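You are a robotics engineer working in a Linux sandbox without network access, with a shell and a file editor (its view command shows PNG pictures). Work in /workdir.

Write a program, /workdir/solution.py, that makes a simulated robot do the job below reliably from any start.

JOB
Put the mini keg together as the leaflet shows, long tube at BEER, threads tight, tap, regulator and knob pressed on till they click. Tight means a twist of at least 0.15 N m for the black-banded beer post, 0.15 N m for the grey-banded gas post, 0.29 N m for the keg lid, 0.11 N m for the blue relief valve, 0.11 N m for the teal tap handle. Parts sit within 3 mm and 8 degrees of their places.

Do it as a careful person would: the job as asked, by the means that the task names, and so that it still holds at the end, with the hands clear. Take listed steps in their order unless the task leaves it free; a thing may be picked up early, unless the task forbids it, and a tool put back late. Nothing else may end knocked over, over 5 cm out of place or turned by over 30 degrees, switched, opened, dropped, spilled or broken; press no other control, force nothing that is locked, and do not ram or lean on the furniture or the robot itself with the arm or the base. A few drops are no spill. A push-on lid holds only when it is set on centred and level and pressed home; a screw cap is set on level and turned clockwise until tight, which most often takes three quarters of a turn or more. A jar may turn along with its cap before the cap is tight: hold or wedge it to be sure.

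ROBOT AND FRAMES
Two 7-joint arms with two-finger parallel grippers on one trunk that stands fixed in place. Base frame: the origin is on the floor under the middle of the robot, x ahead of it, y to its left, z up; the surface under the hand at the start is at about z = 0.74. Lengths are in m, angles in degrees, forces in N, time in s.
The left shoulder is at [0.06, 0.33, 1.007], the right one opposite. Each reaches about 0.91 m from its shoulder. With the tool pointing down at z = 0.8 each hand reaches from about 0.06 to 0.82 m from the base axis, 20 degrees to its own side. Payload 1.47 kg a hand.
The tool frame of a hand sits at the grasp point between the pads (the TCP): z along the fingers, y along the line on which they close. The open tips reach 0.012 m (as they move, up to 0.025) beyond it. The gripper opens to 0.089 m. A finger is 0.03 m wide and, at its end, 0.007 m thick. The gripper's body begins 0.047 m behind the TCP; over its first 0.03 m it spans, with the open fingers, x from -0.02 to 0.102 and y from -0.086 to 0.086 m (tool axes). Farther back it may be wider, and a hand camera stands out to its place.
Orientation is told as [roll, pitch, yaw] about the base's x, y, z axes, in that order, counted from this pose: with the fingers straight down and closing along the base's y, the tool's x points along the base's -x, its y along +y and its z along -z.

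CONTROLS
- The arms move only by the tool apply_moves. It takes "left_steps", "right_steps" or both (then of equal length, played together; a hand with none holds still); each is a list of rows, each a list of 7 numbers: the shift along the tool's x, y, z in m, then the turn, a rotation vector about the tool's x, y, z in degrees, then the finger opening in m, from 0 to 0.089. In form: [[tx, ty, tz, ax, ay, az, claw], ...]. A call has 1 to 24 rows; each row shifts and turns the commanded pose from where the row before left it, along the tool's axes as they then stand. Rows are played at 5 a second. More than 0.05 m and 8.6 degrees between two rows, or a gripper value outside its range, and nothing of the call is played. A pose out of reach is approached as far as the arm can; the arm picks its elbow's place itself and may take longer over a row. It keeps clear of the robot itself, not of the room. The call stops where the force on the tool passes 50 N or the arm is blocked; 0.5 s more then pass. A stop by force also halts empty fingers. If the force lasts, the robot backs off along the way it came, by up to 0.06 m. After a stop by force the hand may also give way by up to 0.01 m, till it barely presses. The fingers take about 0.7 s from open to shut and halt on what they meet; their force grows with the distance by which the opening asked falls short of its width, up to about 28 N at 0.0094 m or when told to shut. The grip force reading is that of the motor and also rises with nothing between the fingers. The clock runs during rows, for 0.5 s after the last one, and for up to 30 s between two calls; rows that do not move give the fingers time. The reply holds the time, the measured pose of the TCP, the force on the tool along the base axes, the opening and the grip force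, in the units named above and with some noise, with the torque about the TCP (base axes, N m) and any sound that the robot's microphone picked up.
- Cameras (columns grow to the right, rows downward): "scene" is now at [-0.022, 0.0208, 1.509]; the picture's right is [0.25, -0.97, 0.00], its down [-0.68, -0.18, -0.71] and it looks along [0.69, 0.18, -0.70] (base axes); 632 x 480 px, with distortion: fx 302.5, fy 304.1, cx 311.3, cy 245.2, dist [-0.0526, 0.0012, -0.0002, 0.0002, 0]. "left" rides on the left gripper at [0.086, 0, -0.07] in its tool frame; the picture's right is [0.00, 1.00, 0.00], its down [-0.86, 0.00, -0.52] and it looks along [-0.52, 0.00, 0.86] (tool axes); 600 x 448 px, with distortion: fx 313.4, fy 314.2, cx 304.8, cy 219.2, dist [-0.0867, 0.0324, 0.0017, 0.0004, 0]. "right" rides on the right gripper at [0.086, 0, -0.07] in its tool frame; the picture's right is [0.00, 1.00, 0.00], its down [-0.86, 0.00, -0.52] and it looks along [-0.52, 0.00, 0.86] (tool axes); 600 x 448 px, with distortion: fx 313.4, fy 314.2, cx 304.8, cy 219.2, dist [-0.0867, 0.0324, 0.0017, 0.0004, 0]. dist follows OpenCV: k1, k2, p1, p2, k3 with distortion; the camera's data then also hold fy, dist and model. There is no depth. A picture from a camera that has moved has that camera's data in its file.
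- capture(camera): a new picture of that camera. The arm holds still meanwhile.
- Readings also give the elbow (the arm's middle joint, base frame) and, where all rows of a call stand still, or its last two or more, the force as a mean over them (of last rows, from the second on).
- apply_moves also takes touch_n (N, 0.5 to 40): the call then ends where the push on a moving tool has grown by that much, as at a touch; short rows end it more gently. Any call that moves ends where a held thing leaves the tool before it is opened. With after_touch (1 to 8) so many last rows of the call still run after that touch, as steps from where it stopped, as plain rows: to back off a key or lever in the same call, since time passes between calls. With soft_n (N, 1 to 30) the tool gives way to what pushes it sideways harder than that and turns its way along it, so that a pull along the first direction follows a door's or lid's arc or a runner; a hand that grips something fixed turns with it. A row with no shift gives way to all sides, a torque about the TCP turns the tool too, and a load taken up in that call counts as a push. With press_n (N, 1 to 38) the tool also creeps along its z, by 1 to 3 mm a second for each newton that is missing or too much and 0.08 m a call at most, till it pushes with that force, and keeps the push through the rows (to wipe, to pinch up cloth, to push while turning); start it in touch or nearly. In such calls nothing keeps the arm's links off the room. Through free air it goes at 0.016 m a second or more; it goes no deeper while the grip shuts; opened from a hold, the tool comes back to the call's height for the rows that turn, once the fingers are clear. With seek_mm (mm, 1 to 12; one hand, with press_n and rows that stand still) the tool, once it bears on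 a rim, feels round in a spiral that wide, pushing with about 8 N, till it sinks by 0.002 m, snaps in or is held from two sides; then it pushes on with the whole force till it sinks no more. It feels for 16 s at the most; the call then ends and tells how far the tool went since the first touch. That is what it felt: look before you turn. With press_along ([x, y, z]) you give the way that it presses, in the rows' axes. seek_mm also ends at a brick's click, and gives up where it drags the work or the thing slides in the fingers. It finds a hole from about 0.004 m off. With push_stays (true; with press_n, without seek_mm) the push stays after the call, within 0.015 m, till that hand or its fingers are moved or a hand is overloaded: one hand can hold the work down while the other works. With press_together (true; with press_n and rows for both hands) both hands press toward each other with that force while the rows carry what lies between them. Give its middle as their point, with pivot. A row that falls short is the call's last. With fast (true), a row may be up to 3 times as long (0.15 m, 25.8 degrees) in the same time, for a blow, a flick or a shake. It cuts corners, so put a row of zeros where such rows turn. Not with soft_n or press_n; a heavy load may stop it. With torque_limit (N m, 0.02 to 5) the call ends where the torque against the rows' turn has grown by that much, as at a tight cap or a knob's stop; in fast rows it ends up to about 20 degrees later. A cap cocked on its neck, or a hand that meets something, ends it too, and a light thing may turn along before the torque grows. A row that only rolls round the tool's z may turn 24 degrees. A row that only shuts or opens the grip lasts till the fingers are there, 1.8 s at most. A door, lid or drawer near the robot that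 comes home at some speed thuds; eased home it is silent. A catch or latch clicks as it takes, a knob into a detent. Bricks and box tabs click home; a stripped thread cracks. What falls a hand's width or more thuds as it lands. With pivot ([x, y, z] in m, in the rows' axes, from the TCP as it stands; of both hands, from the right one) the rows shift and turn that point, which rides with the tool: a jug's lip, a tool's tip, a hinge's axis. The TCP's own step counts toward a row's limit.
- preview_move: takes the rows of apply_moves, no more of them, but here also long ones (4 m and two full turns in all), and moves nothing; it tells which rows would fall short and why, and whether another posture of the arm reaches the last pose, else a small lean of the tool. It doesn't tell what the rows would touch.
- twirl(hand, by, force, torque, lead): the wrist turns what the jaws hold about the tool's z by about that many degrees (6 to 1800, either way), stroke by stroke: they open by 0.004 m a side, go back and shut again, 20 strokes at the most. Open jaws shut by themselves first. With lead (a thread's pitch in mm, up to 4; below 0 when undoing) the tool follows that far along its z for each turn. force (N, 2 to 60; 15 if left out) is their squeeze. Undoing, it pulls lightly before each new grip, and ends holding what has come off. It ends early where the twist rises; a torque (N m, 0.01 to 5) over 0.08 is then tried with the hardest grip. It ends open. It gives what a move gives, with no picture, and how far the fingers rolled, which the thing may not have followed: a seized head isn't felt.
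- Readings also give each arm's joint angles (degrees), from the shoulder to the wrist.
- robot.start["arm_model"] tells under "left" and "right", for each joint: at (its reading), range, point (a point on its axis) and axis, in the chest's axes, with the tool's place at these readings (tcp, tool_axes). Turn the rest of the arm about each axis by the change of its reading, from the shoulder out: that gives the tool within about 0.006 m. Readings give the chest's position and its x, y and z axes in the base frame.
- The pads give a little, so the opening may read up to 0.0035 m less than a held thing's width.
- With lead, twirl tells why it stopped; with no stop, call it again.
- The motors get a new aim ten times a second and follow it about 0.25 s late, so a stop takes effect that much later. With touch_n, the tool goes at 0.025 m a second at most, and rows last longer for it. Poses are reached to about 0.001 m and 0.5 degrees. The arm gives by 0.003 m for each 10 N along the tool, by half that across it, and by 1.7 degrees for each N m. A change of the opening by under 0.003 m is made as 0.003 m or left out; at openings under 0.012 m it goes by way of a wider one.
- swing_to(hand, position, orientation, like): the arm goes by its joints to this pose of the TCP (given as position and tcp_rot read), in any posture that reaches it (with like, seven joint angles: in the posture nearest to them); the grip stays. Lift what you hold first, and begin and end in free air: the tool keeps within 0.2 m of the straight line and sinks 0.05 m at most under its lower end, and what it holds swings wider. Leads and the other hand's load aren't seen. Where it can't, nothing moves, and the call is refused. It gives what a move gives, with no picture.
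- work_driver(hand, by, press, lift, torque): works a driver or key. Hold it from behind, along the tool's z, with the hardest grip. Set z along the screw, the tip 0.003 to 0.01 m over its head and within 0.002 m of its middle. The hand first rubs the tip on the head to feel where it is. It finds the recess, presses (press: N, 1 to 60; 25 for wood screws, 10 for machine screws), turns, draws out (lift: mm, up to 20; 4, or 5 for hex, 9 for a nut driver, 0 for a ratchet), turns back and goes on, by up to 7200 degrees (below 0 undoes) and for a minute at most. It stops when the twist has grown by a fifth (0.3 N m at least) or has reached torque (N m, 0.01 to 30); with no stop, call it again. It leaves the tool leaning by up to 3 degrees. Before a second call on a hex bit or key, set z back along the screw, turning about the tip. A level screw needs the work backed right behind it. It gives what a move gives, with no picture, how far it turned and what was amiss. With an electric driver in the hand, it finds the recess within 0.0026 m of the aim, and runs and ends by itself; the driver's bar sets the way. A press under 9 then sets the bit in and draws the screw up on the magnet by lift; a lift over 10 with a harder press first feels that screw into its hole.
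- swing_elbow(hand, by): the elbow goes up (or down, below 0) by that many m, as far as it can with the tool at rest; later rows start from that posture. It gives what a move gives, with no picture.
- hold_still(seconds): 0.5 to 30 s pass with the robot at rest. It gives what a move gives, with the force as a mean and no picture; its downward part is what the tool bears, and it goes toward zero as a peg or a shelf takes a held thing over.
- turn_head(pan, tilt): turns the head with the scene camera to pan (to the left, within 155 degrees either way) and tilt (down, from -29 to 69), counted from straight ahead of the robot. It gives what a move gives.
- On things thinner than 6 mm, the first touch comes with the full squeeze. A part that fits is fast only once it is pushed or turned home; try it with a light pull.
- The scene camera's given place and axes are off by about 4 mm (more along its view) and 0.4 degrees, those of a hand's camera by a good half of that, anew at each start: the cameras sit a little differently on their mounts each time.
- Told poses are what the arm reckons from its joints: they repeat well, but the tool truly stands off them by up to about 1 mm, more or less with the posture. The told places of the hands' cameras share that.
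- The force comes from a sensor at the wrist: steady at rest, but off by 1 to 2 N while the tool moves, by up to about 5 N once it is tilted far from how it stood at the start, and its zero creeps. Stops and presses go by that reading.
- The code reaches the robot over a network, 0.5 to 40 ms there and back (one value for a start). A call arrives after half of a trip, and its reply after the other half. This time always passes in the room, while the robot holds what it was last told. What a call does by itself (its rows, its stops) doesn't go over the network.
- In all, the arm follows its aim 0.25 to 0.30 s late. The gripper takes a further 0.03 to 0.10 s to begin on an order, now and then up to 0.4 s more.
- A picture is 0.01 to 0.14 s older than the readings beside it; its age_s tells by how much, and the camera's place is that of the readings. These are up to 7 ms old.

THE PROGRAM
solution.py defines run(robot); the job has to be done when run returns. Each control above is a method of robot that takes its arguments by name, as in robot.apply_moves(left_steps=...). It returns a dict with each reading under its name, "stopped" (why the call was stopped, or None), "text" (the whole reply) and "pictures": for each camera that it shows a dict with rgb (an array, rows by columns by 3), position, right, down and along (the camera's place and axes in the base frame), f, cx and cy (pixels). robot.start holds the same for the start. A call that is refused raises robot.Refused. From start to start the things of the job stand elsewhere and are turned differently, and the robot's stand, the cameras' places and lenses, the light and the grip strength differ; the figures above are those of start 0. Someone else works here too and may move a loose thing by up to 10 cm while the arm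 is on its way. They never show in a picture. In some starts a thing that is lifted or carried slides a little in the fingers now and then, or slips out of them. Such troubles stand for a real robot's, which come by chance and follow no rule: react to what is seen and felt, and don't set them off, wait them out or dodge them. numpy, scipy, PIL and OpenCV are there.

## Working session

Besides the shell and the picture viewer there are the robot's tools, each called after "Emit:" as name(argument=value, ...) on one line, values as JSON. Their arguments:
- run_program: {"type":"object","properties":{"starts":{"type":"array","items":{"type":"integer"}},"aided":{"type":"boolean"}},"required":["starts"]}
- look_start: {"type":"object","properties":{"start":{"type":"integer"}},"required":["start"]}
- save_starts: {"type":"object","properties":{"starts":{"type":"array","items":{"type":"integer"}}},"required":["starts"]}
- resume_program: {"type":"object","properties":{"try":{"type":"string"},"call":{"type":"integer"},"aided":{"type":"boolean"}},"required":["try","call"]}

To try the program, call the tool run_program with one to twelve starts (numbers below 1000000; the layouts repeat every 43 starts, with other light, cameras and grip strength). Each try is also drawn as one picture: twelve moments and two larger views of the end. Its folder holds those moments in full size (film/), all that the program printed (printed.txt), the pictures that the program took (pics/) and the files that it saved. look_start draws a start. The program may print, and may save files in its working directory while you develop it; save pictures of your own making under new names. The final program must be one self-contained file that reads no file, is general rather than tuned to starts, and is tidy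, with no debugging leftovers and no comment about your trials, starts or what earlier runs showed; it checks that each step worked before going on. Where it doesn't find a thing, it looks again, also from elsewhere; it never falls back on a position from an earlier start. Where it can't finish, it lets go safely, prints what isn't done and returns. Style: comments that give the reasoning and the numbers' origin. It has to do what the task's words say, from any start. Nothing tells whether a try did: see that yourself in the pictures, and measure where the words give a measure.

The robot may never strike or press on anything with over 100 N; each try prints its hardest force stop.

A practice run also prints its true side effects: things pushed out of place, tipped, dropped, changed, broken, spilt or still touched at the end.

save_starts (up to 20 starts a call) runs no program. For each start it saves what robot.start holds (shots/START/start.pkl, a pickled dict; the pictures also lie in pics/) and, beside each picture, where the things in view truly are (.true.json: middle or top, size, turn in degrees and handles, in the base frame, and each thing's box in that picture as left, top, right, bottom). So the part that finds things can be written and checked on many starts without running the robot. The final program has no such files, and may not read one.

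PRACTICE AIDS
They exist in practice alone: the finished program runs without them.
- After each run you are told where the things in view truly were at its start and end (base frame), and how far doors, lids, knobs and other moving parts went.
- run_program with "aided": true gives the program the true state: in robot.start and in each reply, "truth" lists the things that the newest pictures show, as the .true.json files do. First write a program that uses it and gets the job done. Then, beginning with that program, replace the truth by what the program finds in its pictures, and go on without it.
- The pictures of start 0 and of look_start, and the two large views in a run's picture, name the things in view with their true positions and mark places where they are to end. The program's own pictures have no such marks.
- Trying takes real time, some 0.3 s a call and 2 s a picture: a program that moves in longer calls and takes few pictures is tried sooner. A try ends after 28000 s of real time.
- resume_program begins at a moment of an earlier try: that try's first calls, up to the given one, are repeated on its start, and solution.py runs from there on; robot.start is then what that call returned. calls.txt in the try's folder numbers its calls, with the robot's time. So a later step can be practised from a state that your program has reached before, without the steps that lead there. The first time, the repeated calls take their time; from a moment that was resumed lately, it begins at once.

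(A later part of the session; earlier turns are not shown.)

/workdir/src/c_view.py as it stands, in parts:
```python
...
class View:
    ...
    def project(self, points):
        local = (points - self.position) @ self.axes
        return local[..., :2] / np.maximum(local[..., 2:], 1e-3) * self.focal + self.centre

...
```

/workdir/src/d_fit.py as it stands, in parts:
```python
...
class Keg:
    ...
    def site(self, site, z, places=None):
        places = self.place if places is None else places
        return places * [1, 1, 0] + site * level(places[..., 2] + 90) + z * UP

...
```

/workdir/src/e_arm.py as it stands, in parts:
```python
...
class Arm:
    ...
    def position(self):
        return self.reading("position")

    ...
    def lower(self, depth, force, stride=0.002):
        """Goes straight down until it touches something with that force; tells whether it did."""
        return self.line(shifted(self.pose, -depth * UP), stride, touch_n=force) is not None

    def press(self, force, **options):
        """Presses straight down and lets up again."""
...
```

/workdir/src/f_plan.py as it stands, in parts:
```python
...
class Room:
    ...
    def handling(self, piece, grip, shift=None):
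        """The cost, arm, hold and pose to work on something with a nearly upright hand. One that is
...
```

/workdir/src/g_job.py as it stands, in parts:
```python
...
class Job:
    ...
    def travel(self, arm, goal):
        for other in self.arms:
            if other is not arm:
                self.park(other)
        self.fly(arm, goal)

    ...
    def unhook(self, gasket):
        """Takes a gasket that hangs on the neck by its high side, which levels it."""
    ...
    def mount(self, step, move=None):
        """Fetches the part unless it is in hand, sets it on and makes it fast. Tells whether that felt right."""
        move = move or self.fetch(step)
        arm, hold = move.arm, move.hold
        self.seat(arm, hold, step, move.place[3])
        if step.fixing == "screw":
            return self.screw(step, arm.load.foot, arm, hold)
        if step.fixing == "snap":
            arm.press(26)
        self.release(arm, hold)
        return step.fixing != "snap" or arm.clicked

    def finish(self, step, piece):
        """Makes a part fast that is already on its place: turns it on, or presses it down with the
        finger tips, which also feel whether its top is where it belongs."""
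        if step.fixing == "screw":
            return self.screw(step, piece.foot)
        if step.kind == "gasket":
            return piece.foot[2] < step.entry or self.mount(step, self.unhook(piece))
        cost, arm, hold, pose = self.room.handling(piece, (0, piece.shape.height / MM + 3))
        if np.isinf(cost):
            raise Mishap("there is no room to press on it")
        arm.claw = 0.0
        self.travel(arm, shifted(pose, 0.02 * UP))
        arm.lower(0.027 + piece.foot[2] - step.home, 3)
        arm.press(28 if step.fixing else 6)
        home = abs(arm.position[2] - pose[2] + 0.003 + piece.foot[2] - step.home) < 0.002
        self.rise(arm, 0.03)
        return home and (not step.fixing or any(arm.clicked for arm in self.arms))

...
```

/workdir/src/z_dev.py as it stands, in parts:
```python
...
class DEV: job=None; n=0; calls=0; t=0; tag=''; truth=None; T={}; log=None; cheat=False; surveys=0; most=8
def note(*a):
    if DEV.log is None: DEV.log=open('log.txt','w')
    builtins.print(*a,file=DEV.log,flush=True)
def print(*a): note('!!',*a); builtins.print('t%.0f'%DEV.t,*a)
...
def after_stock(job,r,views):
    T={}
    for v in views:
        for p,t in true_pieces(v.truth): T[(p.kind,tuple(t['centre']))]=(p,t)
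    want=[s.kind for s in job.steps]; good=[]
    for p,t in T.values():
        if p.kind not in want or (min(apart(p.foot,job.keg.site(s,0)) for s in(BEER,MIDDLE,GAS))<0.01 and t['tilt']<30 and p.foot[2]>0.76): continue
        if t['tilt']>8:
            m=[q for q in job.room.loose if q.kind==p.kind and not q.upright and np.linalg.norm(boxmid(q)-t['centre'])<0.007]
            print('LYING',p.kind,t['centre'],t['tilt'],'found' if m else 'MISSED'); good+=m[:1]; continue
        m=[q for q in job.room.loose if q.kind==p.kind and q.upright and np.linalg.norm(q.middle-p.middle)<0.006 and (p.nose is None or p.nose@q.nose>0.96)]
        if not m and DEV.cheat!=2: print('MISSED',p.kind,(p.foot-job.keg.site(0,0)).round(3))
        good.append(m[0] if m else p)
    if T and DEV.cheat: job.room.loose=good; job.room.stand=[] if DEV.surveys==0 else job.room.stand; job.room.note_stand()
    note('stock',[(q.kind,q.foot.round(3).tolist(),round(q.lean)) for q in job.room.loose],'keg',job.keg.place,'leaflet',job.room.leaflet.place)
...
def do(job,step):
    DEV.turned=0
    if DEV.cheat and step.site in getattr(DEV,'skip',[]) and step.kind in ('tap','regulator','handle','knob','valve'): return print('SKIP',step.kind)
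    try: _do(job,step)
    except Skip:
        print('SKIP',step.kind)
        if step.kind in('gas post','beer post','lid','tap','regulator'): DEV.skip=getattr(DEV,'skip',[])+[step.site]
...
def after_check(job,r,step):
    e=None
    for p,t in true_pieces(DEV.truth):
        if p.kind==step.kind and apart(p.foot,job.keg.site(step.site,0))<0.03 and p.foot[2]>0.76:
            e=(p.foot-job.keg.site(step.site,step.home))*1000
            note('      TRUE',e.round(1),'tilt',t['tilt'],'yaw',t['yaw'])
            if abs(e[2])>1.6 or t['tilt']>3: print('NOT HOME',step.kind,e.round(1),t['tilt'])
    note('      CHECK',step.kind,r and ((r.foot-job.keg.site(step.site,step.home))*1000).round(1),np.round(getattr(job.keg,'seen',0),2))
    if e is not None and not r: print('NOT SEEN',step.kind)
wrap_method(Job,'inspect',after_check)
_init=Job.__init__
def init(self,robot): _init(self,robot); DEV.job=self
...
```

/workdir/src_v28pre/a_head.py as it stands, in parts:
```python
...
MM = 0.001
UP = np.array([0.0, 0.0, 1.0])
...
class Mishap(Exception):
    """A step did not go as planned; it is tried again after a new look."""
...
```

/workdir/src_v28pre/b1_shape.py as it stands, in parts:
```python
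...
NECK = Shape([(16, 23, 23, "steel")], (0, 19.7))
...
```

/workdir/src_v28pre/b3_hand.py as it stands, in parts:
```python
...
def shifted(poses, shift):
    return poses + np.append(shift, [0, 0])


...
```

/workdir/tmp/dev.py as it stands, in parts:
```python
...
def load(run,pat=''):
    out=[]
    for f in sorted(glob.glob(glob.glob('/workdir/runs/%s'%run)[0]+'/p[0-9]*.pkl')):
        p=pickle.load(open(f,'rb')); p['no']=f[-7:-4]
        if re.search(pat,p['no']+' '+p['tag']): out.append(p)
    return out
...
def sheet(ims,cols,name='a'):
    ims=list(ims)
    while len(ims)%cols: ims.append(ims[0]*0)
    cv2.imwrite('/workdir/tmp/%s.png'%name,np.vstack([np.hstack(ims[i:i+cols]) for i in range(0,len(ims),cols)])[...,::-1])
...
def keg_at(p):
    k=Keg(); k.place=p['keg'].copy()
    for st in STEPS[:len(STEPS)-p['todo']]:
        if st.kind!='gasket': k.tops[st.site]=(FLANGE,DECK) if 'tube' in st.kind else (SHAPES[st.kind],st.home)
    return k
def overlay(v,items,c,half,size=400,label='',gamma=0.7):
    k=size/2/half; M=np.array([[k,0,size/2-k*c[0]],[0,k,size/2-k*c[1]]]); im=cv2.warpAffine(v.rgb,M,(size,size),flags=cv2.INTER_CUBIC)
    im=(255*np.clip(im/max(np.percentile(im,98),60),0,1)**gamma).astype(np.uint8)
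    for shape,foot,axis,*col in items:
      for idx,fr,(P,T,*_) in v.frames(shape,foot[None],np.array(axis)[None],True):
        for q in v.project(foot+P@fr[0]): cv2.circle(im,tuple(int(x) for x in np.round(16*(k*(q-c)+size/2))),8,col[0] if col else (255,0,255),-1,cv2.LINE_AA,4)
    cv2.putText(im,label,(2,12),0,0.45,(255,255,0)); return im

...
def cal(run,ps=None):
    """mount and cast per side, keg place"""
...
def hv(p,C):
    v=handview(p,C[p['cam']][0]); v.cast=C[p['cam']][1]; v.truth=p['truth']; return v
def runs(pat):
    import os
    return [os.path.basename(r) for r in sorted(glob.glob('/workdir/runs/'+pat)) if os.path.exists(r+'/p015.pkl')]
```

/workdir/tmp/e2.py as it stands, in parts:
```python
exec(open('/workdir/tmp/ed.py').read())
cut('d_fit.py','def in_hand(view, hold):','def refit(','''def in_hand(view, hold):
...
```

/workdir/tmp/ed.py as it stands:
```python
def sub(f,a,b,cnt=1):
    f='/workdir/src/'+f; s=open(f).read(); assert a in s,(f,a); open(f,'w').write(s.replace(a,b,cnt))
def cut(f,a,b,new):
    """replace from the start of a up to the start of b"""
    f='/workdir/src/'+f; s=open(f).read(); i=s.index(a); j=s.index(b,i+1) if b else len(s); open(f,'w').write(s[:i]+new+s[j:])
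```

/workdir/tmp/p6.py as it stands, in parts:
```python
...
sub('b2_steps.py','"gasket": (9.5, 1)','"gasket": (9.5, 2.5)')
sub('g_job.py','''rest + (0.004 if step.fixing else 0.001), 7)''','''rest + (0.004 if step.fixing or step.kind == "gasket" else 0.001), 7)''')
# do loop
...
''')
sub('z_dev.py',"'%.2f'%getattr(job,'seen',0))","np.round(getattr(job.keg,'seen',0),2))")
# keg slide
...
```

View /workdir/runs/028_start2/film.png

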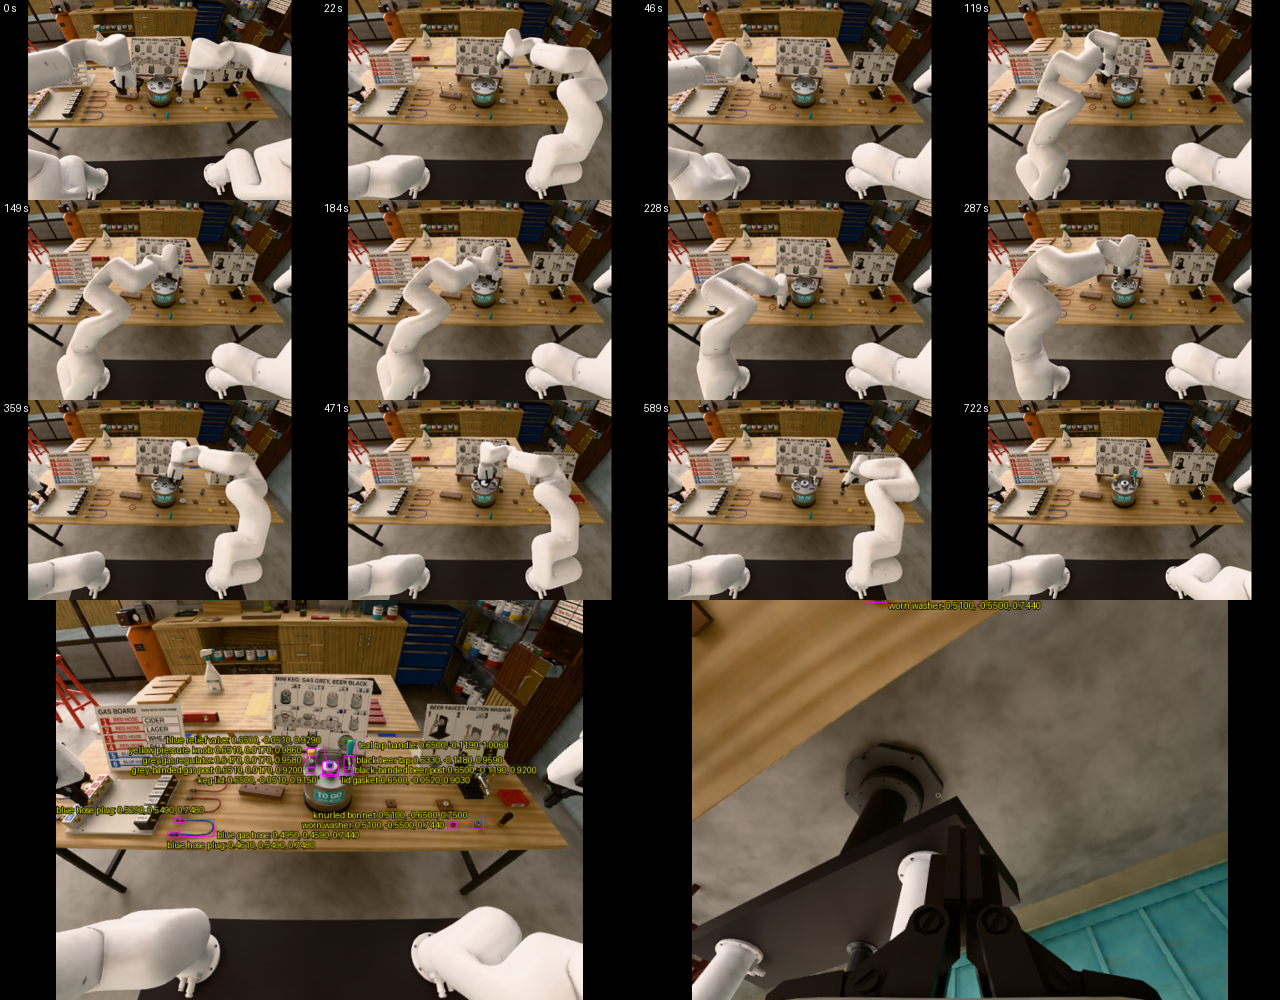

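```bash
cd /workdir; cat > tmp/t53.py <<'E'
exec(open('/workdir/tmp/dev.py').read())
ims=[]
for run in sum([runs(a) for a in sys.argv[1:]],[]):
    C=cal(run)
    for p in load(run,'(sight|view_keg) gasket'):
        v=hv(p,C); k=keg_at(p); t=[t for t in p['truth'] if t['name']=='lid gasket']
        c=k.site(0,0.91) if 'view' in p['tag'] else (k.site(0,0.91)+t[0]['centre'])/2
        ims.append(overlay(v,[],v.project(c),70 if 'view' in p['tag'] else 190,400,run+' '+p['no']+' t%d'%(t[0]['tilt'] if t else -1),0.7))
sheet(ims[:16],4)
E
python3 tmp/t53.py '028*'; for s in 2 5 19 25; do awk '/== plan gasket/,/== plan lid/' runs/028_start$s/log.txt | tail -14 | cut -c1-170; echo; done
```

```text
#217   pic 036 sight gasket
      sight: in hand moved [-1.5  0.   0. ] lean 0.0 0.0 keg moved [-0.2 -0.4] site [0.5 0.2] true-believed [1.  0.2 0.4] tilt 1
#218 t390.7 l set_on n9  0.6363 -0.0283 0.9504 h37.5 t-0.1 F-0.5,1.0,-0.3  g9.7/28 q3=12 q7=73 
#219 t392.4 l lower n6 touch_=7.0 0.6368 -0.0285 0.9423 h37.4 t-0.2 F-1.8,2.4,3.3  g9.7/28 q3=12 q7=73 
      SET True aim err [-0.3 -0.1] foot z 0.9149
#220 t393.8 l release n1  0.6367 -0.0286 0.9421 h37.4 t-0.2 F-0.2,1.1,-0.2  g19.6/0 q3=12 q7=73 
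#221 t394.7 l rise n2  0.6364 -0.0291 0.9728 h37.3 t-0.0 F-0.2,1.1,-0.3  g19.6/0 q3=11 q7=72 
#222 t396.6 l fly n7 fast=1.0 0.5886 -0.0484 1.0354 h0.2 t20.0 F-0.2,1.2,-0.3  g0.0/22 q3=14 q7=49 
#223   pic 037 view_keg gasket
      keg [ 0.6501 -0.0486  0.1135] err [0.1 1.4] yaw -90.0
      TRUE [ 0.9 -0.4 -2. ] tilt 19 yaw -51.0
!! NOT HOME gasket [ 0.9 -0.4 -2. ] 19
      CHECK gasket [0. 0. 0.] [0.99 0.  ]
== plan lid right cost 1.4 tilt -5 width 58 pick [  0.6211  -0.2083   0.7675 300.      -5.    ] place [  0.6502  -0.0488   0.9405 135.      -5.    ]

      sight: in hand moved [-1.5  0.  -0. ] lean 1.5 0.0 keg moved [ 0.3 -0.1] site [ 0.5 -0.3] true-believed [ 1.4 -0.4  1.3] tilt 1
#195 t359.7 l set_on n8  0.5650 -0.0304 0.9500 h-37.4 t1.7 F-0.1,0.0,-0.1  g9.5/28 q3=-48 q7=-18 
#196 t361.4 l lower n6 touch_=7.0 0.5643 -0.0299 0.9413 h-37.5 t1.7 F-1.1,0.5,2.9  g9.5/28 q3=-48 q7=-18 
      SET True aim err [ 0.6 -0.1] foot z 0.9140
#197 t362.3 l release n1  0.5647 -0.0296 0.9409 h-37.5 t1.7 F-0.1,0.6,2.7  g19.6/0 q3=-48 q7=-18 
#198 t363.3 l rise n2  0.5647 -0.0294 0.9737 h-37.4 t1.7 F0.1,0.2,-0.4  g19.6/0 q3=-48 q7=-17 
#199 t364.5 l swing_elbow n0 by=0.3 0.5646 -0.0301 0.9740 h-37.4 t1.6 F-0.2,0.0,-0.1  g19.6/0 q3=-23 q7=-8 
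#200 t366.4 l fly n7 fast=1.0 0.4884 -0.0492 1.0345 h0.0 t20.1 F-0.3,0.1,-0.1  g0.0/22 q3=-28 q7=51 
#201   pic 037 view_keg gasket
      keg [ 0.5494 -0.0489 -0.4871] err [0.4 1.1] yaw -90.0
      TRUE [ 0.6 -1.1 -3. ] tilt 15 yaw 72.0
!! NOT HOME gasket [ 0.6 -1.1 -3. ] 15
      CHECK gasket [0. 0. 0.] [1. 0.]
== plan lid right cost 0.9 tilt -5 width 58 pick [ 0.4402 -0.2565  0.7675 37.5    -5.    ] place [ 0.5493 -0.0491  0.9405 60.     -5.    ]

#195   pic 039 sight gasket
      sight: in hand moved [-0.8  0.   0. ] lean -1.5 0.0 keg moved [ 0.1 -0.1] site [0.4 0. ] true-believed [ 0.1 -0.8 -0.5] tilt 0
#196 t381.6 r set_on n8  0.5386 -0.0779 0.9496 h30.2 t-1.4 F0.3,0.3,0.4  g9.6/28 q3=13 q7=0 
#197 t383.4 r lower n6 touch_=7.0 0.5389 -0.0777 0.9413 h30.2 t-1.3 F-1.7,-1.0,5.1  g9.6/28 q3=13 q7=0 
      SET True aim err [-0.3  0. ] foot z 0.9142
#198 t384.8 r release n1  0.5388 -0.0777 0.9413 h30.2 t-1.3 F0.2,0.3,0.1  g19.6/0 q3=13 q7=0 
#199 t385.7 r rise n2  0.5387 -0.0782 0.9734 h30.2 t-1.7 F0.4,0.3,0.2  g19.6/0 q3=13 q7=0 
#200 t387.7 r fly n7 fast=1.0 0.4887 -0.0991 1.0348 h-0.1 t20.1 F0.0,-0.1,0.3  g0.0/23 q3=15 q7=36 
#201   pic 040 view_keg gasket
      keg [ 0.5498 -0.0989 -0.0032] err [-0.2  1.1] yaw -90.0
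      TRUE [ 0.2 -0.1 -1. ] tilt 13 yaw -57.0
!! NOT HOME gasket [ 0.2 -0.1 -1. ] 13
      CHECK gasket [0. 0. 0.] [1. 0.]
== plan lid right cost 0.4 tilt 0 width 58 pick [  0.5197  -0.269    0.7662 300.       0.    ] place [ 0.5498 -0.0989  0.9392 52.5     0.    ]

#202 t361.9 l fly n18  0.5277 0.0421 0.9891 h-30.0 t-0.2 F0.1,0.3,0.2  g9.5/28 q3=17 q7=5 
#203   pic 035 sight gasket
      sight: in hand moved [-1.1  0.   0. ] lean 0.0 0.0 keg moved [-0.2  0.1] site [ 0.4 -0.4] true-believed [ 0.8 -0.1  0.4] tilt 1
#204 t364.2 l set_on n8  0.5628 0.0215 0.9492 h-30.0 t-0.2 F0.1,0.1,0.2  g9.5/28 q3=17 q7=6 
#205 t365.9 l lower n6 touch_=7.0 0.5627 0.0214 0.9412 h-30.1 t-0.2 F-0.6,0.5,3.2  g9.5/28 q3=17 q7=6 
      SET True aim err [-0. -0.] foot z 0.9138
#206 t366.9 l release n1  0.5632 0.0216 0.9408 h-30.1 t0.3 F-1.3,1.5,4.1  g20.1/0 q3=17 q7=6 
#207 t367.8 l rise n2  0.5629 0.0219 0.9734 h-30.1 t-0.0 F0.1,0.2,0.1  g20.1/0 q3=17 q7=6 
#208 t369.8 l fly n7 fast=1.0 0.4890 0.0004 1.0347 h-0.0 t20.1 F0.2,0.3,0.4  g0.0/23 q3=17 q7=50 
#209   pic 036 view_keg gasket
      keg [ 0.5497  0.0008 -0.0792] err [-0.3  0.8] yaw -90.0
      TRUE [-0.7 -0.8  0. ] tilt 0 yaw 13.0
      CHECK gasket [0. 0. 0.] [0.97 0.  ]
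== plan lid right cost 1.9 tilt -10 width 58 pick [  0.3623  -0.3799   0.7685   7.5    -10.    ] place [  0.5495   0.0004   0.9415  60.     -10.    ]
```

View /workdir/tmp/a.png

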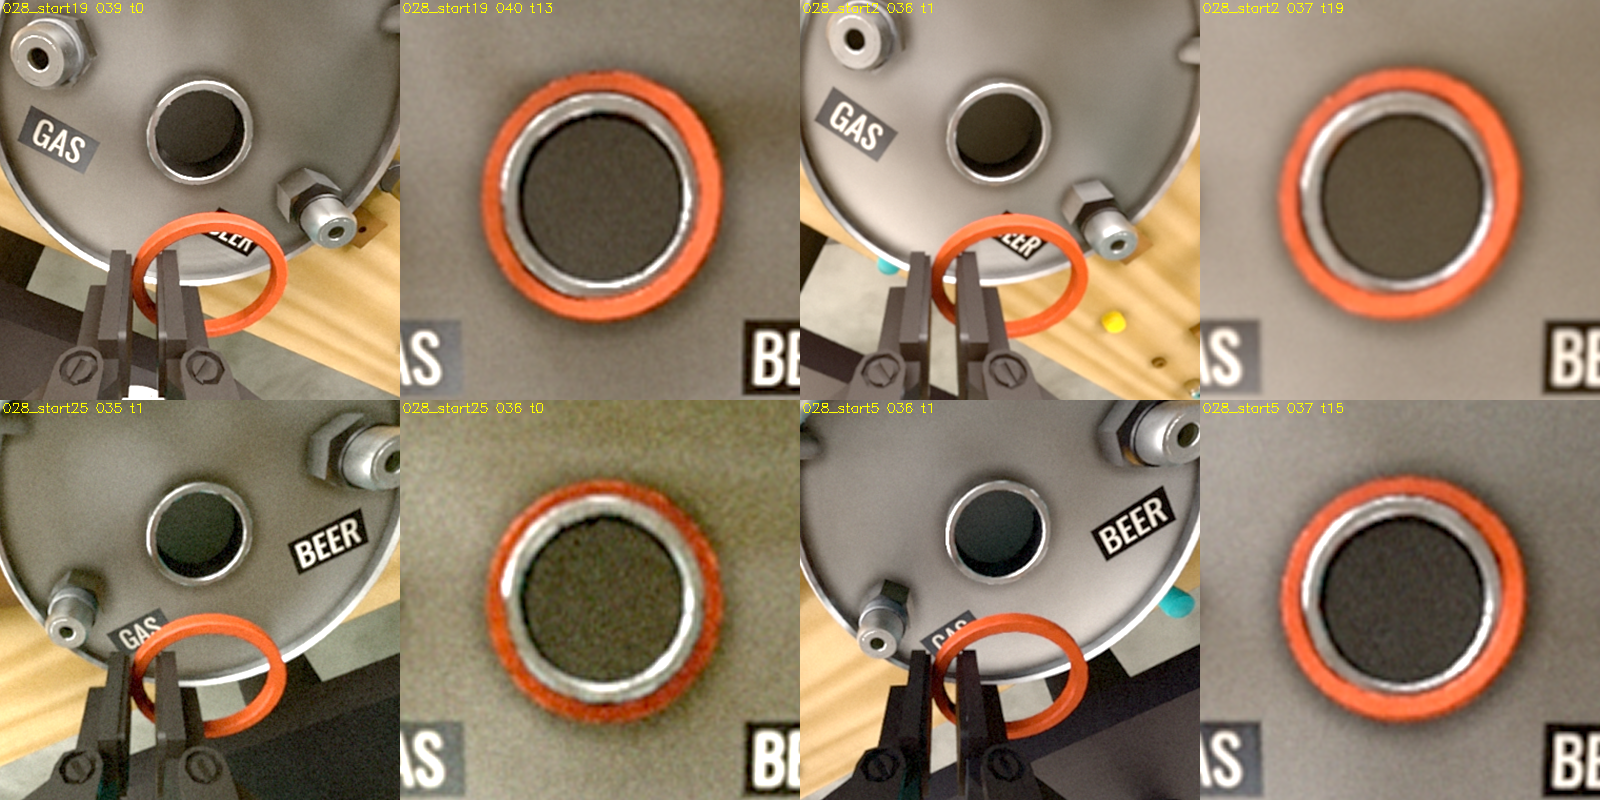

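```bash
cd /workdir; python3 - <<'E'
exec(open('tmp/ed.py').read())
sub('g_job.py','''        return step.fixing != "snap" or arm.clicked

''','''        # The gasket drops the last 14 mm and often wedges on the neck, which doesn't show from above; it has yet to be pressed down.
        return arm.clicked if step.fixing else step.kind != "gasket"

''')
cut('g_job.py','''        if step.kind == "gasket":
            return piece.foot[2] < step.entry''','''        home = abs(arm.position[2]''','''        if step.kind == "gasket" and piece.foot[2] >= step.entry:
            return self.mount(step, self.unhook(piece))
        gap = 2 * NECK.radius + 0.005 if step.kind == "gasket" else 0.0  # astride the neck
        cost, arm, hold, pose = self.room.handling(piece, (gap / MM, piece.shape.height / MM + 3))
        if np.isinf(cost):
            raise Mishap("there is no room to press on it")
        arm.claw = gap
        self.travel(arm, shifted(pose, 0.03 * UP))
        arm.lower(0.037 + piece.foot[2] - step.home, 7)
        arm.press(28 if step.fixing else 10)
''')
sub('z_dev.py',"if abs(e[2])>1.6 or t['tilt']>3: print('NOT HOME'","if abs(e[2])>1.6 or t['tilt']>3: (note if step.kind=='gasket' and not DEV.pressed else print)('NOT HOME'")
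sub('z_dev.py',"    DEV.turned=0\n","    DEV.turned=0; DEV.pressed=False\n")
sub('z_dev.py',"_init=Job.__init__","def after_finish(j,r,step,piece): DEV.pressed=True; note('      FINISH',step.kind,r)\nwrap_method(Job,'finish',after_finish)\n_init=Job.__init__")
sub('z_dev.py',"m=[q for q in job.room.loose if q.kind==p.kind and not q.upright and np.linalg","m=[q for q in job.room.loose if q.kind==p.kind and (not q.upright or t['tilt']<30) and np.linalg")
E
sed -n '/def finish/,/def hover/p' src/g_job.py; sh tmp/build.sh dev False
```

```text
    def finish(self, step, piece):
        """Makes a part fast that is already on its place: turns it on, or presses it down with the
        finger tips, which also feel whether its top is where it belongs."""
        if step.fixing == "screw":
            return self.screw(step, piece.foot)
        if step.kind == "gasket" and piece.foot[2] >= step.entry:
            return self.mount(step, self.unhook(piece))
        gap = 2 * NECK.radius + 0.005 if step.kind == "gasket" else 0.0  # astride the neck
        cost, arm, hold, pose = self.room.handling(piece, (gap / MM, piece.shape.height / MM + 3))
        if np.isinf(cost):
            raise Mishap("there is no room to press on it")
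        arm.claw = gap
        self.travel(arm, shifted(pose, 0.03 * UP))
        arm.lower(0.037 + piece.foot[2] - step.home, 7)
        arm.press(28 if step.fixing else 10)
        home = abs(arm.position[2] - pose[2] + 0.003 + piece.foot[2] - step.home) < 0.002
        self.rise(arm, 0.03)
        return home and (not step.fixing or any(arm.clicked for arm in self.arms))

    def hover(self, arm, hold, step, heading):
2101 solution.py
```

Emit:
run_program(starts=[6,9,26,21,3,13,0,1], aided=true)

```text
start 6: the program ran to its end; ended at 1033 s after 554 calls; force stops 0; side effects: none; picture: runs/029_start6/film.png
truly, at the start (base frame, m): long dip tube middle [0.539, 0.307, 0.82], turned -87.0 degrees; poppet middle [0.544, 0.211, 0.772], turned -87.0 degrees; short dip tube middle [0.692, 0.247, 0.759], turned 64.0 degrees; poppet middle [0.546, 0.163, 0.772], turned -87.0 degrees; lid gasket middle [0.623, 0.404, 0.743], turned -72.0 degrees; black-banded beer post middle [0.431, 0.2, 0.76], turned -57.0 degrees; black beer tap middle [0.465, -0.156, 0.772], turned 144.0 degrees; grey-banded gas post middle [0.469, 0.346, 0.76], turned -79.0 degrees; grey gas regulator middle [0.575, -0.29, 0.772], turned 1.0 degrees; keg lid middle [0.658, -0.21, 0.749], turned 1.0 degrees; blue relief valve middle [0.556, -0.166, 0.75], turned 55.0 degrees; teal tap handle middle [0.737, -0.248, 0.767], turned -173.0 degrees; yellow pressure knob middle [0.381, -0.235, 0.747], turned 34.0 degrees; tube stand middle [0.542, 0.235, 0.754], turned -87.0 degrees; mini keg middle [0.55, 0.0, 0.843], turned -90.0 degrees; valve rest middle [0.52, -0.27, 0.745], turned -90.0 degrees
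truly, at the end (base frame, m): lid gasket middle [0.547, 0.001, 0.903], turned -109.0 degrees; black-banded beer post middle [0.546, -0.068, 0.92], turned -33.0 degrees; black beer tap middle [0.53, -0.068, 0.959], turned -91.0 degrees; grey-banded gas post middle [0.547, 0.068, 0.92], turned 13.0 degrees; grey gas regulator middle [0.542, 0.068, 0.958], turned -88.0 degrees; keg lid middle [0.547, 0.0, 0.915], turned 15.0 degrees; blue relief valve middle [0.547, 0.0, 0.929], turned 177.0 degrees; teal tap handle middle [0.546, -0.068, 1.006], turned 51.0 degrees; yellow pressure knob middle [0.547, 0.068, 0.986], turned -39.0 degrees; blue hose plug middle [0.361, 0.598, 0.748], turned 0.0 degrees; knurled bonnet middle [0.41, -0.6, 0.75], turned 90.0 degrees; blue hose plug middle [0.429, 0.598, 0.748], turned 0.0 degrees; blue gas hose middle [0.395, 0.509, 0.744]; worn washer middle [0.41, -0.5, 0.744], turned -90.0 degrees; red hose plug middle [0.476, 0.598, 0.748], turned 0.0 degrees; new washer middle [0.51, -0.5, 0.756], turned -90.0 degrees
t356 gasket: the fingers shut to 0 mm
t430 NOT HOME gasket [ 0.  -1.9 -1. ] 13
t868 handle: the handle slipped out
t894 LYING handle [0.71, -0.272, 0.752] 87 found
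real 1390 cpu 154

start 9: the program ran to its end; ended at 89 s after 40 calls; force stops 0; side effects: mk beer tube is still touched; picture: runs/029_start9/film.png
truly, at the start (base frame, m): long dip tube middle [0.726, 0.241, 0.82], turned -87.0 degrees; poppet middle [0.731, 0.145, 0.772], turned -87.0 degrees; short dip tube middle [0.696, 0.124, 0.759], turned 158.0 degrees; poppet middle [0.733, 0.097, 0.772], turned -87.0 degrees; lid gasket middle [0.604, 0.139, 0.743], turned 144.0 degrees; black-banded beer post middle [0.53, 0.067, 0.76], turned -15.0 degrees; black beer tap middle [0.686, -0.255, 0.772], turned -85.0 degrees; grey-banded gas post middle [0.515, -0.075, 0.76], turned -161.0 degrees; grey gas regulator middle [0.772, -0.374, 0.772], turned 5.0 degrees; keg lid middle [0.573, -0.285, 0.749], turned 93.0 degrees; blue relief valve middle [0.777, 0.03, 0.75], turned -13.0 degrees; teal tap handle middle [0.507, -0.402, 0.767], turned -61.0 degrees; yellow pressure knob middle [0.564, -0.412, 0.747], turned 88.0 degrees; blue hose plug middle [0.461, 0.499, 0.748], turned 0.0 degrees; blue hose plug middle [0.529, 0.499, 0.748], turned 0.0 degrees; blue gas hose middle [0.495, 0.409, 0.744]
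truly, at the end (base frame, m): long dip tube middle [0.665, -0.151, 0.996], turned -96.0 degrees; poppet middle [0.731, 0.145, 0.772], turned -87.0 degrees; short dip tube middle [0.696, 0.124, 0.759], turned 158.0 degrees; poppet middle [0.733, 0.097, 0.772], turned -87.0 degrees; lid gasket middle [0.604, 0.139, 0.743], turned 144.0 degrees; black-banded beer post middle [0.53, 0.067, 0.76], turned -15.0 degrees; black beer tap middle [0.686, -0.255, 0.772], turned -85.0 degrees; grey-banded gas post middle [0.515, -0.075, 0.76], turned -161.0 degrees; grey gas regulator middle [0.772, -0.374, 0.772], turned 5.0 degrees; keg lid middle [0.573, -0.285, 0.749], turned 93.0 degrees; blue relief valve middle [0.777, 0.03, 0.75], turned -13.0 degrees; teal tap handle middle [0.507, -0.402, 0.767], turned -61.0 degrees; yellow pressure knob middle [0.564, -0.412, 0.747], turned 88.0 degrees; mini keg middle [0.65, -0.1, 0.843], turned -90.0 degrees; leaflet middle [0.963, -0.191, 0.973], turned -84.0 degrees; worn washer middle [0.51, -0.6, 0.744], turned -90.0 degrees
(job.keg.place-DEV.k0)*1000).round(1)[:2],'site',((r-job.keg.site(step.site,r[2]))*1000).round(1)[:2],e)
                                                                                                                                                                                                                                                ~^^^
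TypeError: 'NoneType' object is not subscriptable

real 182 cpu 37

start 26: the program ran to its end; ended at 725 s after 400 calls; force stops 1, the hardest at 51 N; side effects: none; picture: runs/029_start26/film.png
truly, at the start (base frame, m): long dip tube middle [0.651, 0.32, 0.82], turned -89.0 degrees; poppet middle [0.653, 0.224, 0.772], turned -89.0 degrees; short dip tube middle [0.733, 0.294, 0.759], turned 166.0 degrees; poppet middle [0.654, 0.176, 0.772], turned -89.0 degrees; lid gasket middle [0.54, 0.238, 0.743], turned 159.0 degrees; black-banded beer post middle [0.528, -0.157, 0.76], turned -54.0 degrees; black beer tap middle [0.773, -0.154, 0.772], turned 78.0 degrees; grey-banded gas post middle [0.508, 0.094, 0.76], turned 35.0 degrees; grey gas regulator middle [0.691, -0.173, 0.772], turned 141.0 degrees; keg lid middle [0.791, -0.363, 0.749], turned 4.0 degrees; blue relief valve middle [0.68, -0.301, 0.75], turned 96.0 degrees; teal tap handle middle [0.58, -0.196, 0.767], turned -159.0 degrees; yellow pressure knob middle [0.505, -0.378, 0.747], turned 83.0 degrees; valve rest middle [0.62, -0.27, 0.745], turned -90.0 degrees; mini keg middle [0.65, 0.0, 0.843], turned -90.0 degrees; worn washer middle [0.51, -0.5, 0.744], turned -90.0 degrees
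truly, at the end (base frame, m): poppet middle [0.647, 0.063, 0.921], turned -19.0 degrees; poppet middle [0.624, -0.072, 0.921], turned -44.0 degrees; lid gasket middle [0.634, -0.005, 0.903], turned 150.0 degrees; black-banded beer post middle [0.624, -0.072, 0.92], turned -58.0 degrees; black beer tap middle [0.608, -0.069, 0.959], turned -100.0 degrees; grey-banded gas post middle [0.647, 0.062, 0.92], turned 30.0 degrees; grey gas regulator middle [0.642, 0.063, 0.958], turned -98.0 degrees; keg lid middle [0.635, -0.005, 0.915], turned 48.0 degrees; blue relief valve middle [0.635, -0.005, 0.929], turned 96.0 degrees; teal tap handle middle [0.624, -0.072, 1.007], turned -27.0 degrees; yellow pressure knob middle [0.505, -0.378, 0.747], turned 83.0 degrees; mini keg middle [0.635, -0.005, 0.843], turned -100.0 degrees; blue hose plug middle [0.461, 0.599, 0.748], turned 0.0 degrees; blue gas hose middle [0.495, 0.509, 0.744]; leaflet middle [0.958, -0.052, 0.973], turned -96.0 degrees; blue hose plug middle [0.529, 0.599, 0.748], turned 0.0 degrees
t273 beer post: it is no longer where it was
t725 Not finished (the arm was stopped on its way); left to do: handle, knob
real 992 cpu 91

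start 21: the program ran to its end; ended at 978 s after 509 calls; force stops 0; side effects: none; picture: runs/029_start21/film.png
truly, at the start (base frame, m): long dip tube middle [0.577, 0.458, 0.82], turned -81.0 degrees; poppet middle [0.591, 0.363, 0.772], turned -81.0 degrees; short dip tube middle [0.524, 0.248, 0.759], turned -36.0 degrees; poppet middle [0.598, 0.315, 0.772], turned -81.0 degrees; lid gasket middle [0.464, 0.35, 0.743], turned -2.0 degrees; black-banded beer post middle [0.646, 0.235, 0.76], turned 158.0 degrees; black beer tap middle [0.59, -0.07, 0.772], turned -36.0 degrees; grey gas regulator middle [0.613, -0.228, 0.772], turned -156.0 degrees; keg lid middle [0.427, -0.078, 0.749], turned 91.0 degrees; blue relief valve middle [0.507, -0.066, 0.75], turned 149.0 degrees; teal tap handle middle [0.359, 0.079, 0.767], turned -80.0 degrees; yellow pressure knob middle [0.427, -0.22, 0.747], turned -2.0 degrees; valve rest middle [0.52, -0.17, 0.745], turned -90.0 degrees; mini keg middle [0.55, 0.1, 0.843], turned -90.0 degrees; leaflet middle [0.863, 0.103, 0.973], turned -90.0 degrees; new washer middle [0.51, -0.4, 0.756], turned -90.0 degrees
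truly, at the end (base frame, m): poppet middle [0.502, 0.162, 0.921], turned -77.0 degrees; lid gasket middle [0.505, 0.095, 0.903], turned -3.0 degrees; black-banded beer post middle [0.509, 0.027, 0.92], turned -161.0 degrees; black beer tap middle [0.493, 0.026, 0.959], turned -87.0 degrees; grey-banded gas post middle [0.502, 0.163, 0.92], turned 153.0 degrees; grey gas regulator middle [0.497, 0.162, 0.958], turned -86.0 degrees; keg lid middle [0.505, 0.095, 0.915], turned 119.0 degrees; blue relief valve middle [0.505, 0.095, 0.929], turned -148.0 degrees; teal tap handle middle [0.509, 0.027, 1.006], turned -111.0 degrees; yellow pressure knob middle [0.502, 0.163, 0.986], turned -38.0 degrees; blue gas hose middle [0.395, 0.609, 0.744]; knurled bonnet middle [0.41, -0.5, 0.75], turned 90.0 degrees; blue hose plug middle [0.361, 0.699, 0.748], turned 0.0 degrees; blue hose plug middle [0.429, 0.699, 0.748], turned 0.0 degrees; red hose plug middle [0.476, 0.699, 0.748], turned 0.0 degrees; red gas hose middle [0.51, 0.609, 0.744]
t188 no plan gas post [ 0.153 -0.003  0.74 ]
t221 gas post: it is no longer where it was
t248 no plan gas post [ 0.131 -0.011  0.74 ]
t493 NOT HOME gasket [ 0.3 -0.1 -2. ] 14
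t571 NOT HOME gasket [ 0.2  0.1 -1. ] 13
real 1340 cpu 176

start 3: the program ran to its end; ended at 951 s after 541 calls; force stops 0; side effects: none; picture: runs/029_start3/film.png
truly, at the start (base frame, m): long dip tube middle [0.517, 0.353, 0.82], turned -70.0 degrees; poppet middle [0.55, 0.263, 0.772], turned -70.0 degrees; short dip tube middle [0.603, 0.434, 0.759], turned 154.0 degrees; poppet middle [0.566, 0.218, 0.772], turned -70.0 degrees; lid gasket middle [0.385, 0.221, 0.743], turned -34.0 degrees; black-banded beer post middle [0.394, 0.078, 0.76], turned 176.0 degrees; black beer tap middle [0.702, -0.032, 0.772], turned 29.0 degrees; grey-banded gas post middle [0.766, 0.401, 0.76], turned -159.0 degrees; grey gas regulator middle [0.708, -0.261, 0.772], turned 10.0 degrees; keg lid middle [0.565, -0.129, 0.749], turned -72.0 degrees; blue relief valve middle [0.409, -0.206, 0.75], turned -14.0 degrees; teal tap handle middle [0.664, -0.103, 0.767], turned -63.0 degrees; yellow pressure knob middle [0.363, -0.165, 0.747], turned -70.0 degrees; mini keg middle [0.55, 0.05, 0.843], turned -90.0 degrees; valve rest middle [0.52, -0.22, 0.745], turned -90.0 degrees; tube stand middle [0.542, 0.286, 0.754], turned -70.0 degrees
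truly, at the end (base frame, m): lid gasket middle [0.549, 0.051, 0.903], turned 59.0 degrees; black-banded beer post middle [0.55, -0.018, 0.92], turned 109.0 degrees; black beer tap middle [0.534, -0.018, 0.959], turned -90.0 degrees; grey-banded gas post middle [0.549, 0.118, 0.92], turned -137.0 degrees; grey gas regulator middle [0.544, 0.119, 0.958], turned -91.0 degrees; keg lid middle [0.549, 0.05, 0.915], turned -56.0 degrees; blue relief valve middle [0.549, 0.05, 0.929], turned 31.0 degrees; teal tap handle middle [0.55, -0.018, 1.006], turned -52.0 degrees; yellow pressure knob middle [0.549, 0.118, 0.986], turned 13.0 degrees; knurled bonnet middle [0.41, -0.55, 0.75], turned 90.0 degrees; blue hose plug middle [0.361, 0.648, 0.748], turned 0.0 degrees; blue gas hose middle [0.395, 0.559, 0.744]; blue hose plug middle [0.429, 0.648, 0.748], turned 0.0 degrees; red hose plug middle [0.476, 0.648, 0.748], turned 0.0 degrees; worn washer middle [0.41, -0.45, 0.744], turned -90.0 degrees; red gas hose middle [0.51, 0.559, 0.744]
t399 gasket: the gasket slipped out
real 1367 cpu 131

start 13: the program ran to its end; ended at 730 s after 400 calls; force stops 0; side effects: none; picture: runs/029_start13/film.png
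truly, at the start (base frame, m): long dip tube middle [0.634, 0.339, 0.82], turned -83.0 degrees; poppet middle [0.645, 0.244, 0.772], turned -83.0 degrees; short dip tube middle [0.768, 0.207, 0.759], turned -12.0 degrees; poppet middle [0.651, 0.196, 0.772], turned -83.0 degrees; lid gasket middle [0.468, -0.107, 0.743], turned 24.0 degrees; black-banded beer post middle [0.464, 0.253, 0.76], turned 95.0 degrees; black beer tap middle [0.761, -0.069, 0.772], turned -107.0 degrees; grey-banded gas post middle [0.572, 0.35, 0.76], turned -1.0 degrees; grey gas regulator middle [0.636, -0.167, 0.772], turned -63.0 degrees; keg lid middle [0.757, 0.009, 0.749], turned -92.0 degrees; blue relief valve middle [0.694, -0.122, 0.75], turned 98.0 degrees; teal tap handle middle [0.445, 0.09, 0.767], turned 25.0 degrees; yellow pressure knob middle [0.429, -0.207, 0.747], turned 122.0 degrees; blue hose plug middle [0.411, 0.649, 0.748], turned 0.0 degrees; mini keg middle [0.6, 0.05, 0.843], turned -90.0 degrees; valve rest middle [0.57, -0.22, 0.745], turned -90.0 degrees
truly, at the end (base frame, m): poppet middle [0.567, 0.118, 0.921], turned -81.0 degrees; poppet middle [0.571, -0.016, 0.921], turned 121.0 degrees; lid gasket middle [0.569, 0.052, 0.903], turned 26.0 degrees; black-banded beer post middle [0.571, -0.017, 0.92], turned 135.0 degrees; black beer tap middle [0.555, -0.018, 0.959], turned -88.0 degrees; grey-banded gas post middle [0.567, 0.119, 0.92], turned 96.0 degrees; grey gas regulator middle [0.563, 0.119, 0.958], turned -90.0 degrees; keg lid middle [0.569, 0.051, 0.915], turned -61.0 degrees; blue relief valve middle [0.569, 0.051, 0.929], turned 110.0 degrees; teal tap handle middle [0.571, -0.017, 1.006], turned 48.0 degrees; yellow pressure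 knob middle [0.567, 0.119, 0.986], turned 45.0 degrees; blue hose plug middle [0.411, 0.649, 0.748], turned 0.0 degrees; blue gas hose middle [0.445, 0.559, 0.744]; knurled bonnet middle [0.46, -0.55, 0.75], turned 90.0 degrees; blue hose plug middle [0.479, 0.649, 0.748], turned 0.0 degrees; worn washer middle [0.46, -0.45, 0.744], turned -90.0 degrees
t112 BAD CONFIRM short tube
t368 no plan lid [ 0.158 -0.042  0.74 ]
real 1016 cpu 96

start 0: the program ran to its end; ended at 738 s after 377 calls; force stops 0; side effects: none; picture: runs/029_start0/film.png
truly, at the start (base frame, m): long dip tube middle [0.631, 0.422, 0.82], turned -68.0 degrees; poppet middle [0.684, 0.288, 0.772], turned -68.0 degrees; lid gasket middle [0.481, 0.47, 0.743], turned -91.0 degrees; black-banded beer post middle [0.494, 0.362, 0.76], turned 5.0 degrees; black beer tap middle [0.675, -0.124, 0.772], turned 134.0 degrees; grey-banded gas post middle [0.434, 0.365, 0.76], turned -41.0 degrees; grey gas regulator middle [0.647, -0.247, 0.772], turned 47.0 degrees; keg lid middle [0.564, -0.087, 0.749], turned 41.0 degrees; blue relief valve middle [0.448, 0.083, 0.75], turned -118.0 degrees; teal tap handle middle [0.417, 0.008, 0.767], turned -8.0 degrees; yellow pressure knob middle [0.472, -0.049, 0.747], turned 163.0 degrees; valve rest middle [0.57, -0.17, 0.745], turned -90.0 degrees; mini keg middle [0.6, 0.1, 0.843], turned -90.0 degrees; blue hose plug middle [0.411, 0.699, 0.748], turned 0.0 degrees; blue gas hose middle [0.445, 0.609, 0.744]; worn washer middle [0.46, -0.4, 0.744], turned -90.0 degrees
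truly, at the end (base frame, m): lid gasket middle [0.598, 0.099, 0.903], turned -93.0 degrees; black-banded beer post middle [0.598, 0.031, 0.92], turned 10.0 degrees; black beer tap middle [0.582, 0.031, 0.959], turned -90.0 degrees; grey-banded gas post middle [0.6, 0.167, 0.92], turned 10.0 degrees; grey gas regulator middle [0.596, 0.167, 0.958], turned -90.0 degrees; keg lid middle [0.599, 0.099, 0.915], turned 35.0 degrees; blue relief valve middle [0.599, 0.099, 0.929], turned 33.0 degrees; teal tap handle middle [0.598, 0.031, 1.006], turned 21.0 degrees; yellow pressure knob middle [0.6, 0.167, 0.986], turned 164.0 degrees; blue gas hose middle [0.445, 0.609, 0.744]; blue hose plug middle [0.411, 0.699, 0.748], turned 0.0 degrees; knurled bonnet middle [0.46, -0.5, 0.75], turned 90.0 degrees; blue hose plug middle [0.479, 0.699, 0.748], turned 0.0 degrees; red hose plug middle [0.526, 0.699, 0.748], turned 0.0 degrees; worn washer middle [0.46, -0.4, 0.744], turned -90.0 degrees; red gas hose middle [0.56, 0.609, 0.744]
t107 NOT SEEN long tube
real 995 cpu 98

start 1: the program ran to its end; ended at 734 s after 382 calls; force stops 0; side effects: none; picture: runs/029_start1/film.png
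truly, at the start (base frame, m): long dip tube middle [0.676, 0.338, 0.82], turned -67.0 degrees; poppet middle [0.713, 0.249, 0.772], turned -67.0 degrees; short dip tube middle [0.704, 0.18, 0.759], turned 6.0 degrees; poppet middle [0.732, 0.205, 0.772], turned -67.0 degrees; lid gasket middle [0.56, 0.244, 0.743], turned -131.0 degrees; black-banded beer post middle [0.774, 0.019, 0.76], turned 49.0 degrees; black beer tap middle [0.676, -0.108, 0.772], turned 85.0 degrees; grey-banded gas post middle [0.419, 0.013, 0.76], turned -97.0 degrees; grey gas regulator middle [0.61, -0.137, 0.772], turned 3.0 degrees; keg lid middle [0.773, -0.123, 0.749], turned -39.0 degrees; blue relief valve middle [0.426, -0.205, 0.75], turned -98.0 degrees; teal tap handle middle [0.685, -0.221, 0.767], turned 60.0 degrees; yellow pressure knob middle [0.491, -0.24, 0.747], turned -19.0 degrees; valve rest middle [0.57, -0.22, 0.745], turned -90.0 degrees; mini keg middle [0.6, 0.05, 0.843], turned -90.0 degrees; new washer middle [0.56, -0.45, 0.756], turned -90.0 degrees
truly, at the end (base frame, m): poppet middle [0.601, -0.018, 0.921], turned -68.0 degrees; poppet middle [0.6, 0.118, 0.921], turned -67.0 degrees; lid gasket middle [0.6, 0.05, 0.903], turned -132.0 degrees; black-banded beer post middle [0.6, -0.018, 0.92], turned 90.0 degrees; black beer tap middle [0.584, -0.018, 0.959], turned -90.0 degrees; grey-banded gas post middle [0.6, 0.118, 0.92], turned -50.0 degrees; grey gas regulator middle [0.595, 0.118, 0.958], turned -91.0 degrees; keg lid middle [0.6, 0.05, 0.915], turned 7.0 degrees; blue relief valve middle [0.6, 0.05, 0.929], turned -159.0 degrees; teal tap handle middle [0.6, -0.018, 1.006], turned 71.0 degrees; yellow pressure knob middle [0.6, 0.118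, 0.986], turned -71.0 degrees; blue hose plug middle [0.411, 0.649, 0.748], turned 0.0 degrees; blue gas hose middle [0.445, 0.559, 0.744]; knurled bonnet middle [0.46, -0.55, 0.75], turned 90.0 degrees; blue hose plug middle [0.479, 0.649, 0.748], turned 0.0 degrees; worn washer middle [0.46, -0.45, 0.744], turned -90.0 degrees
real 971 cpu 84
```

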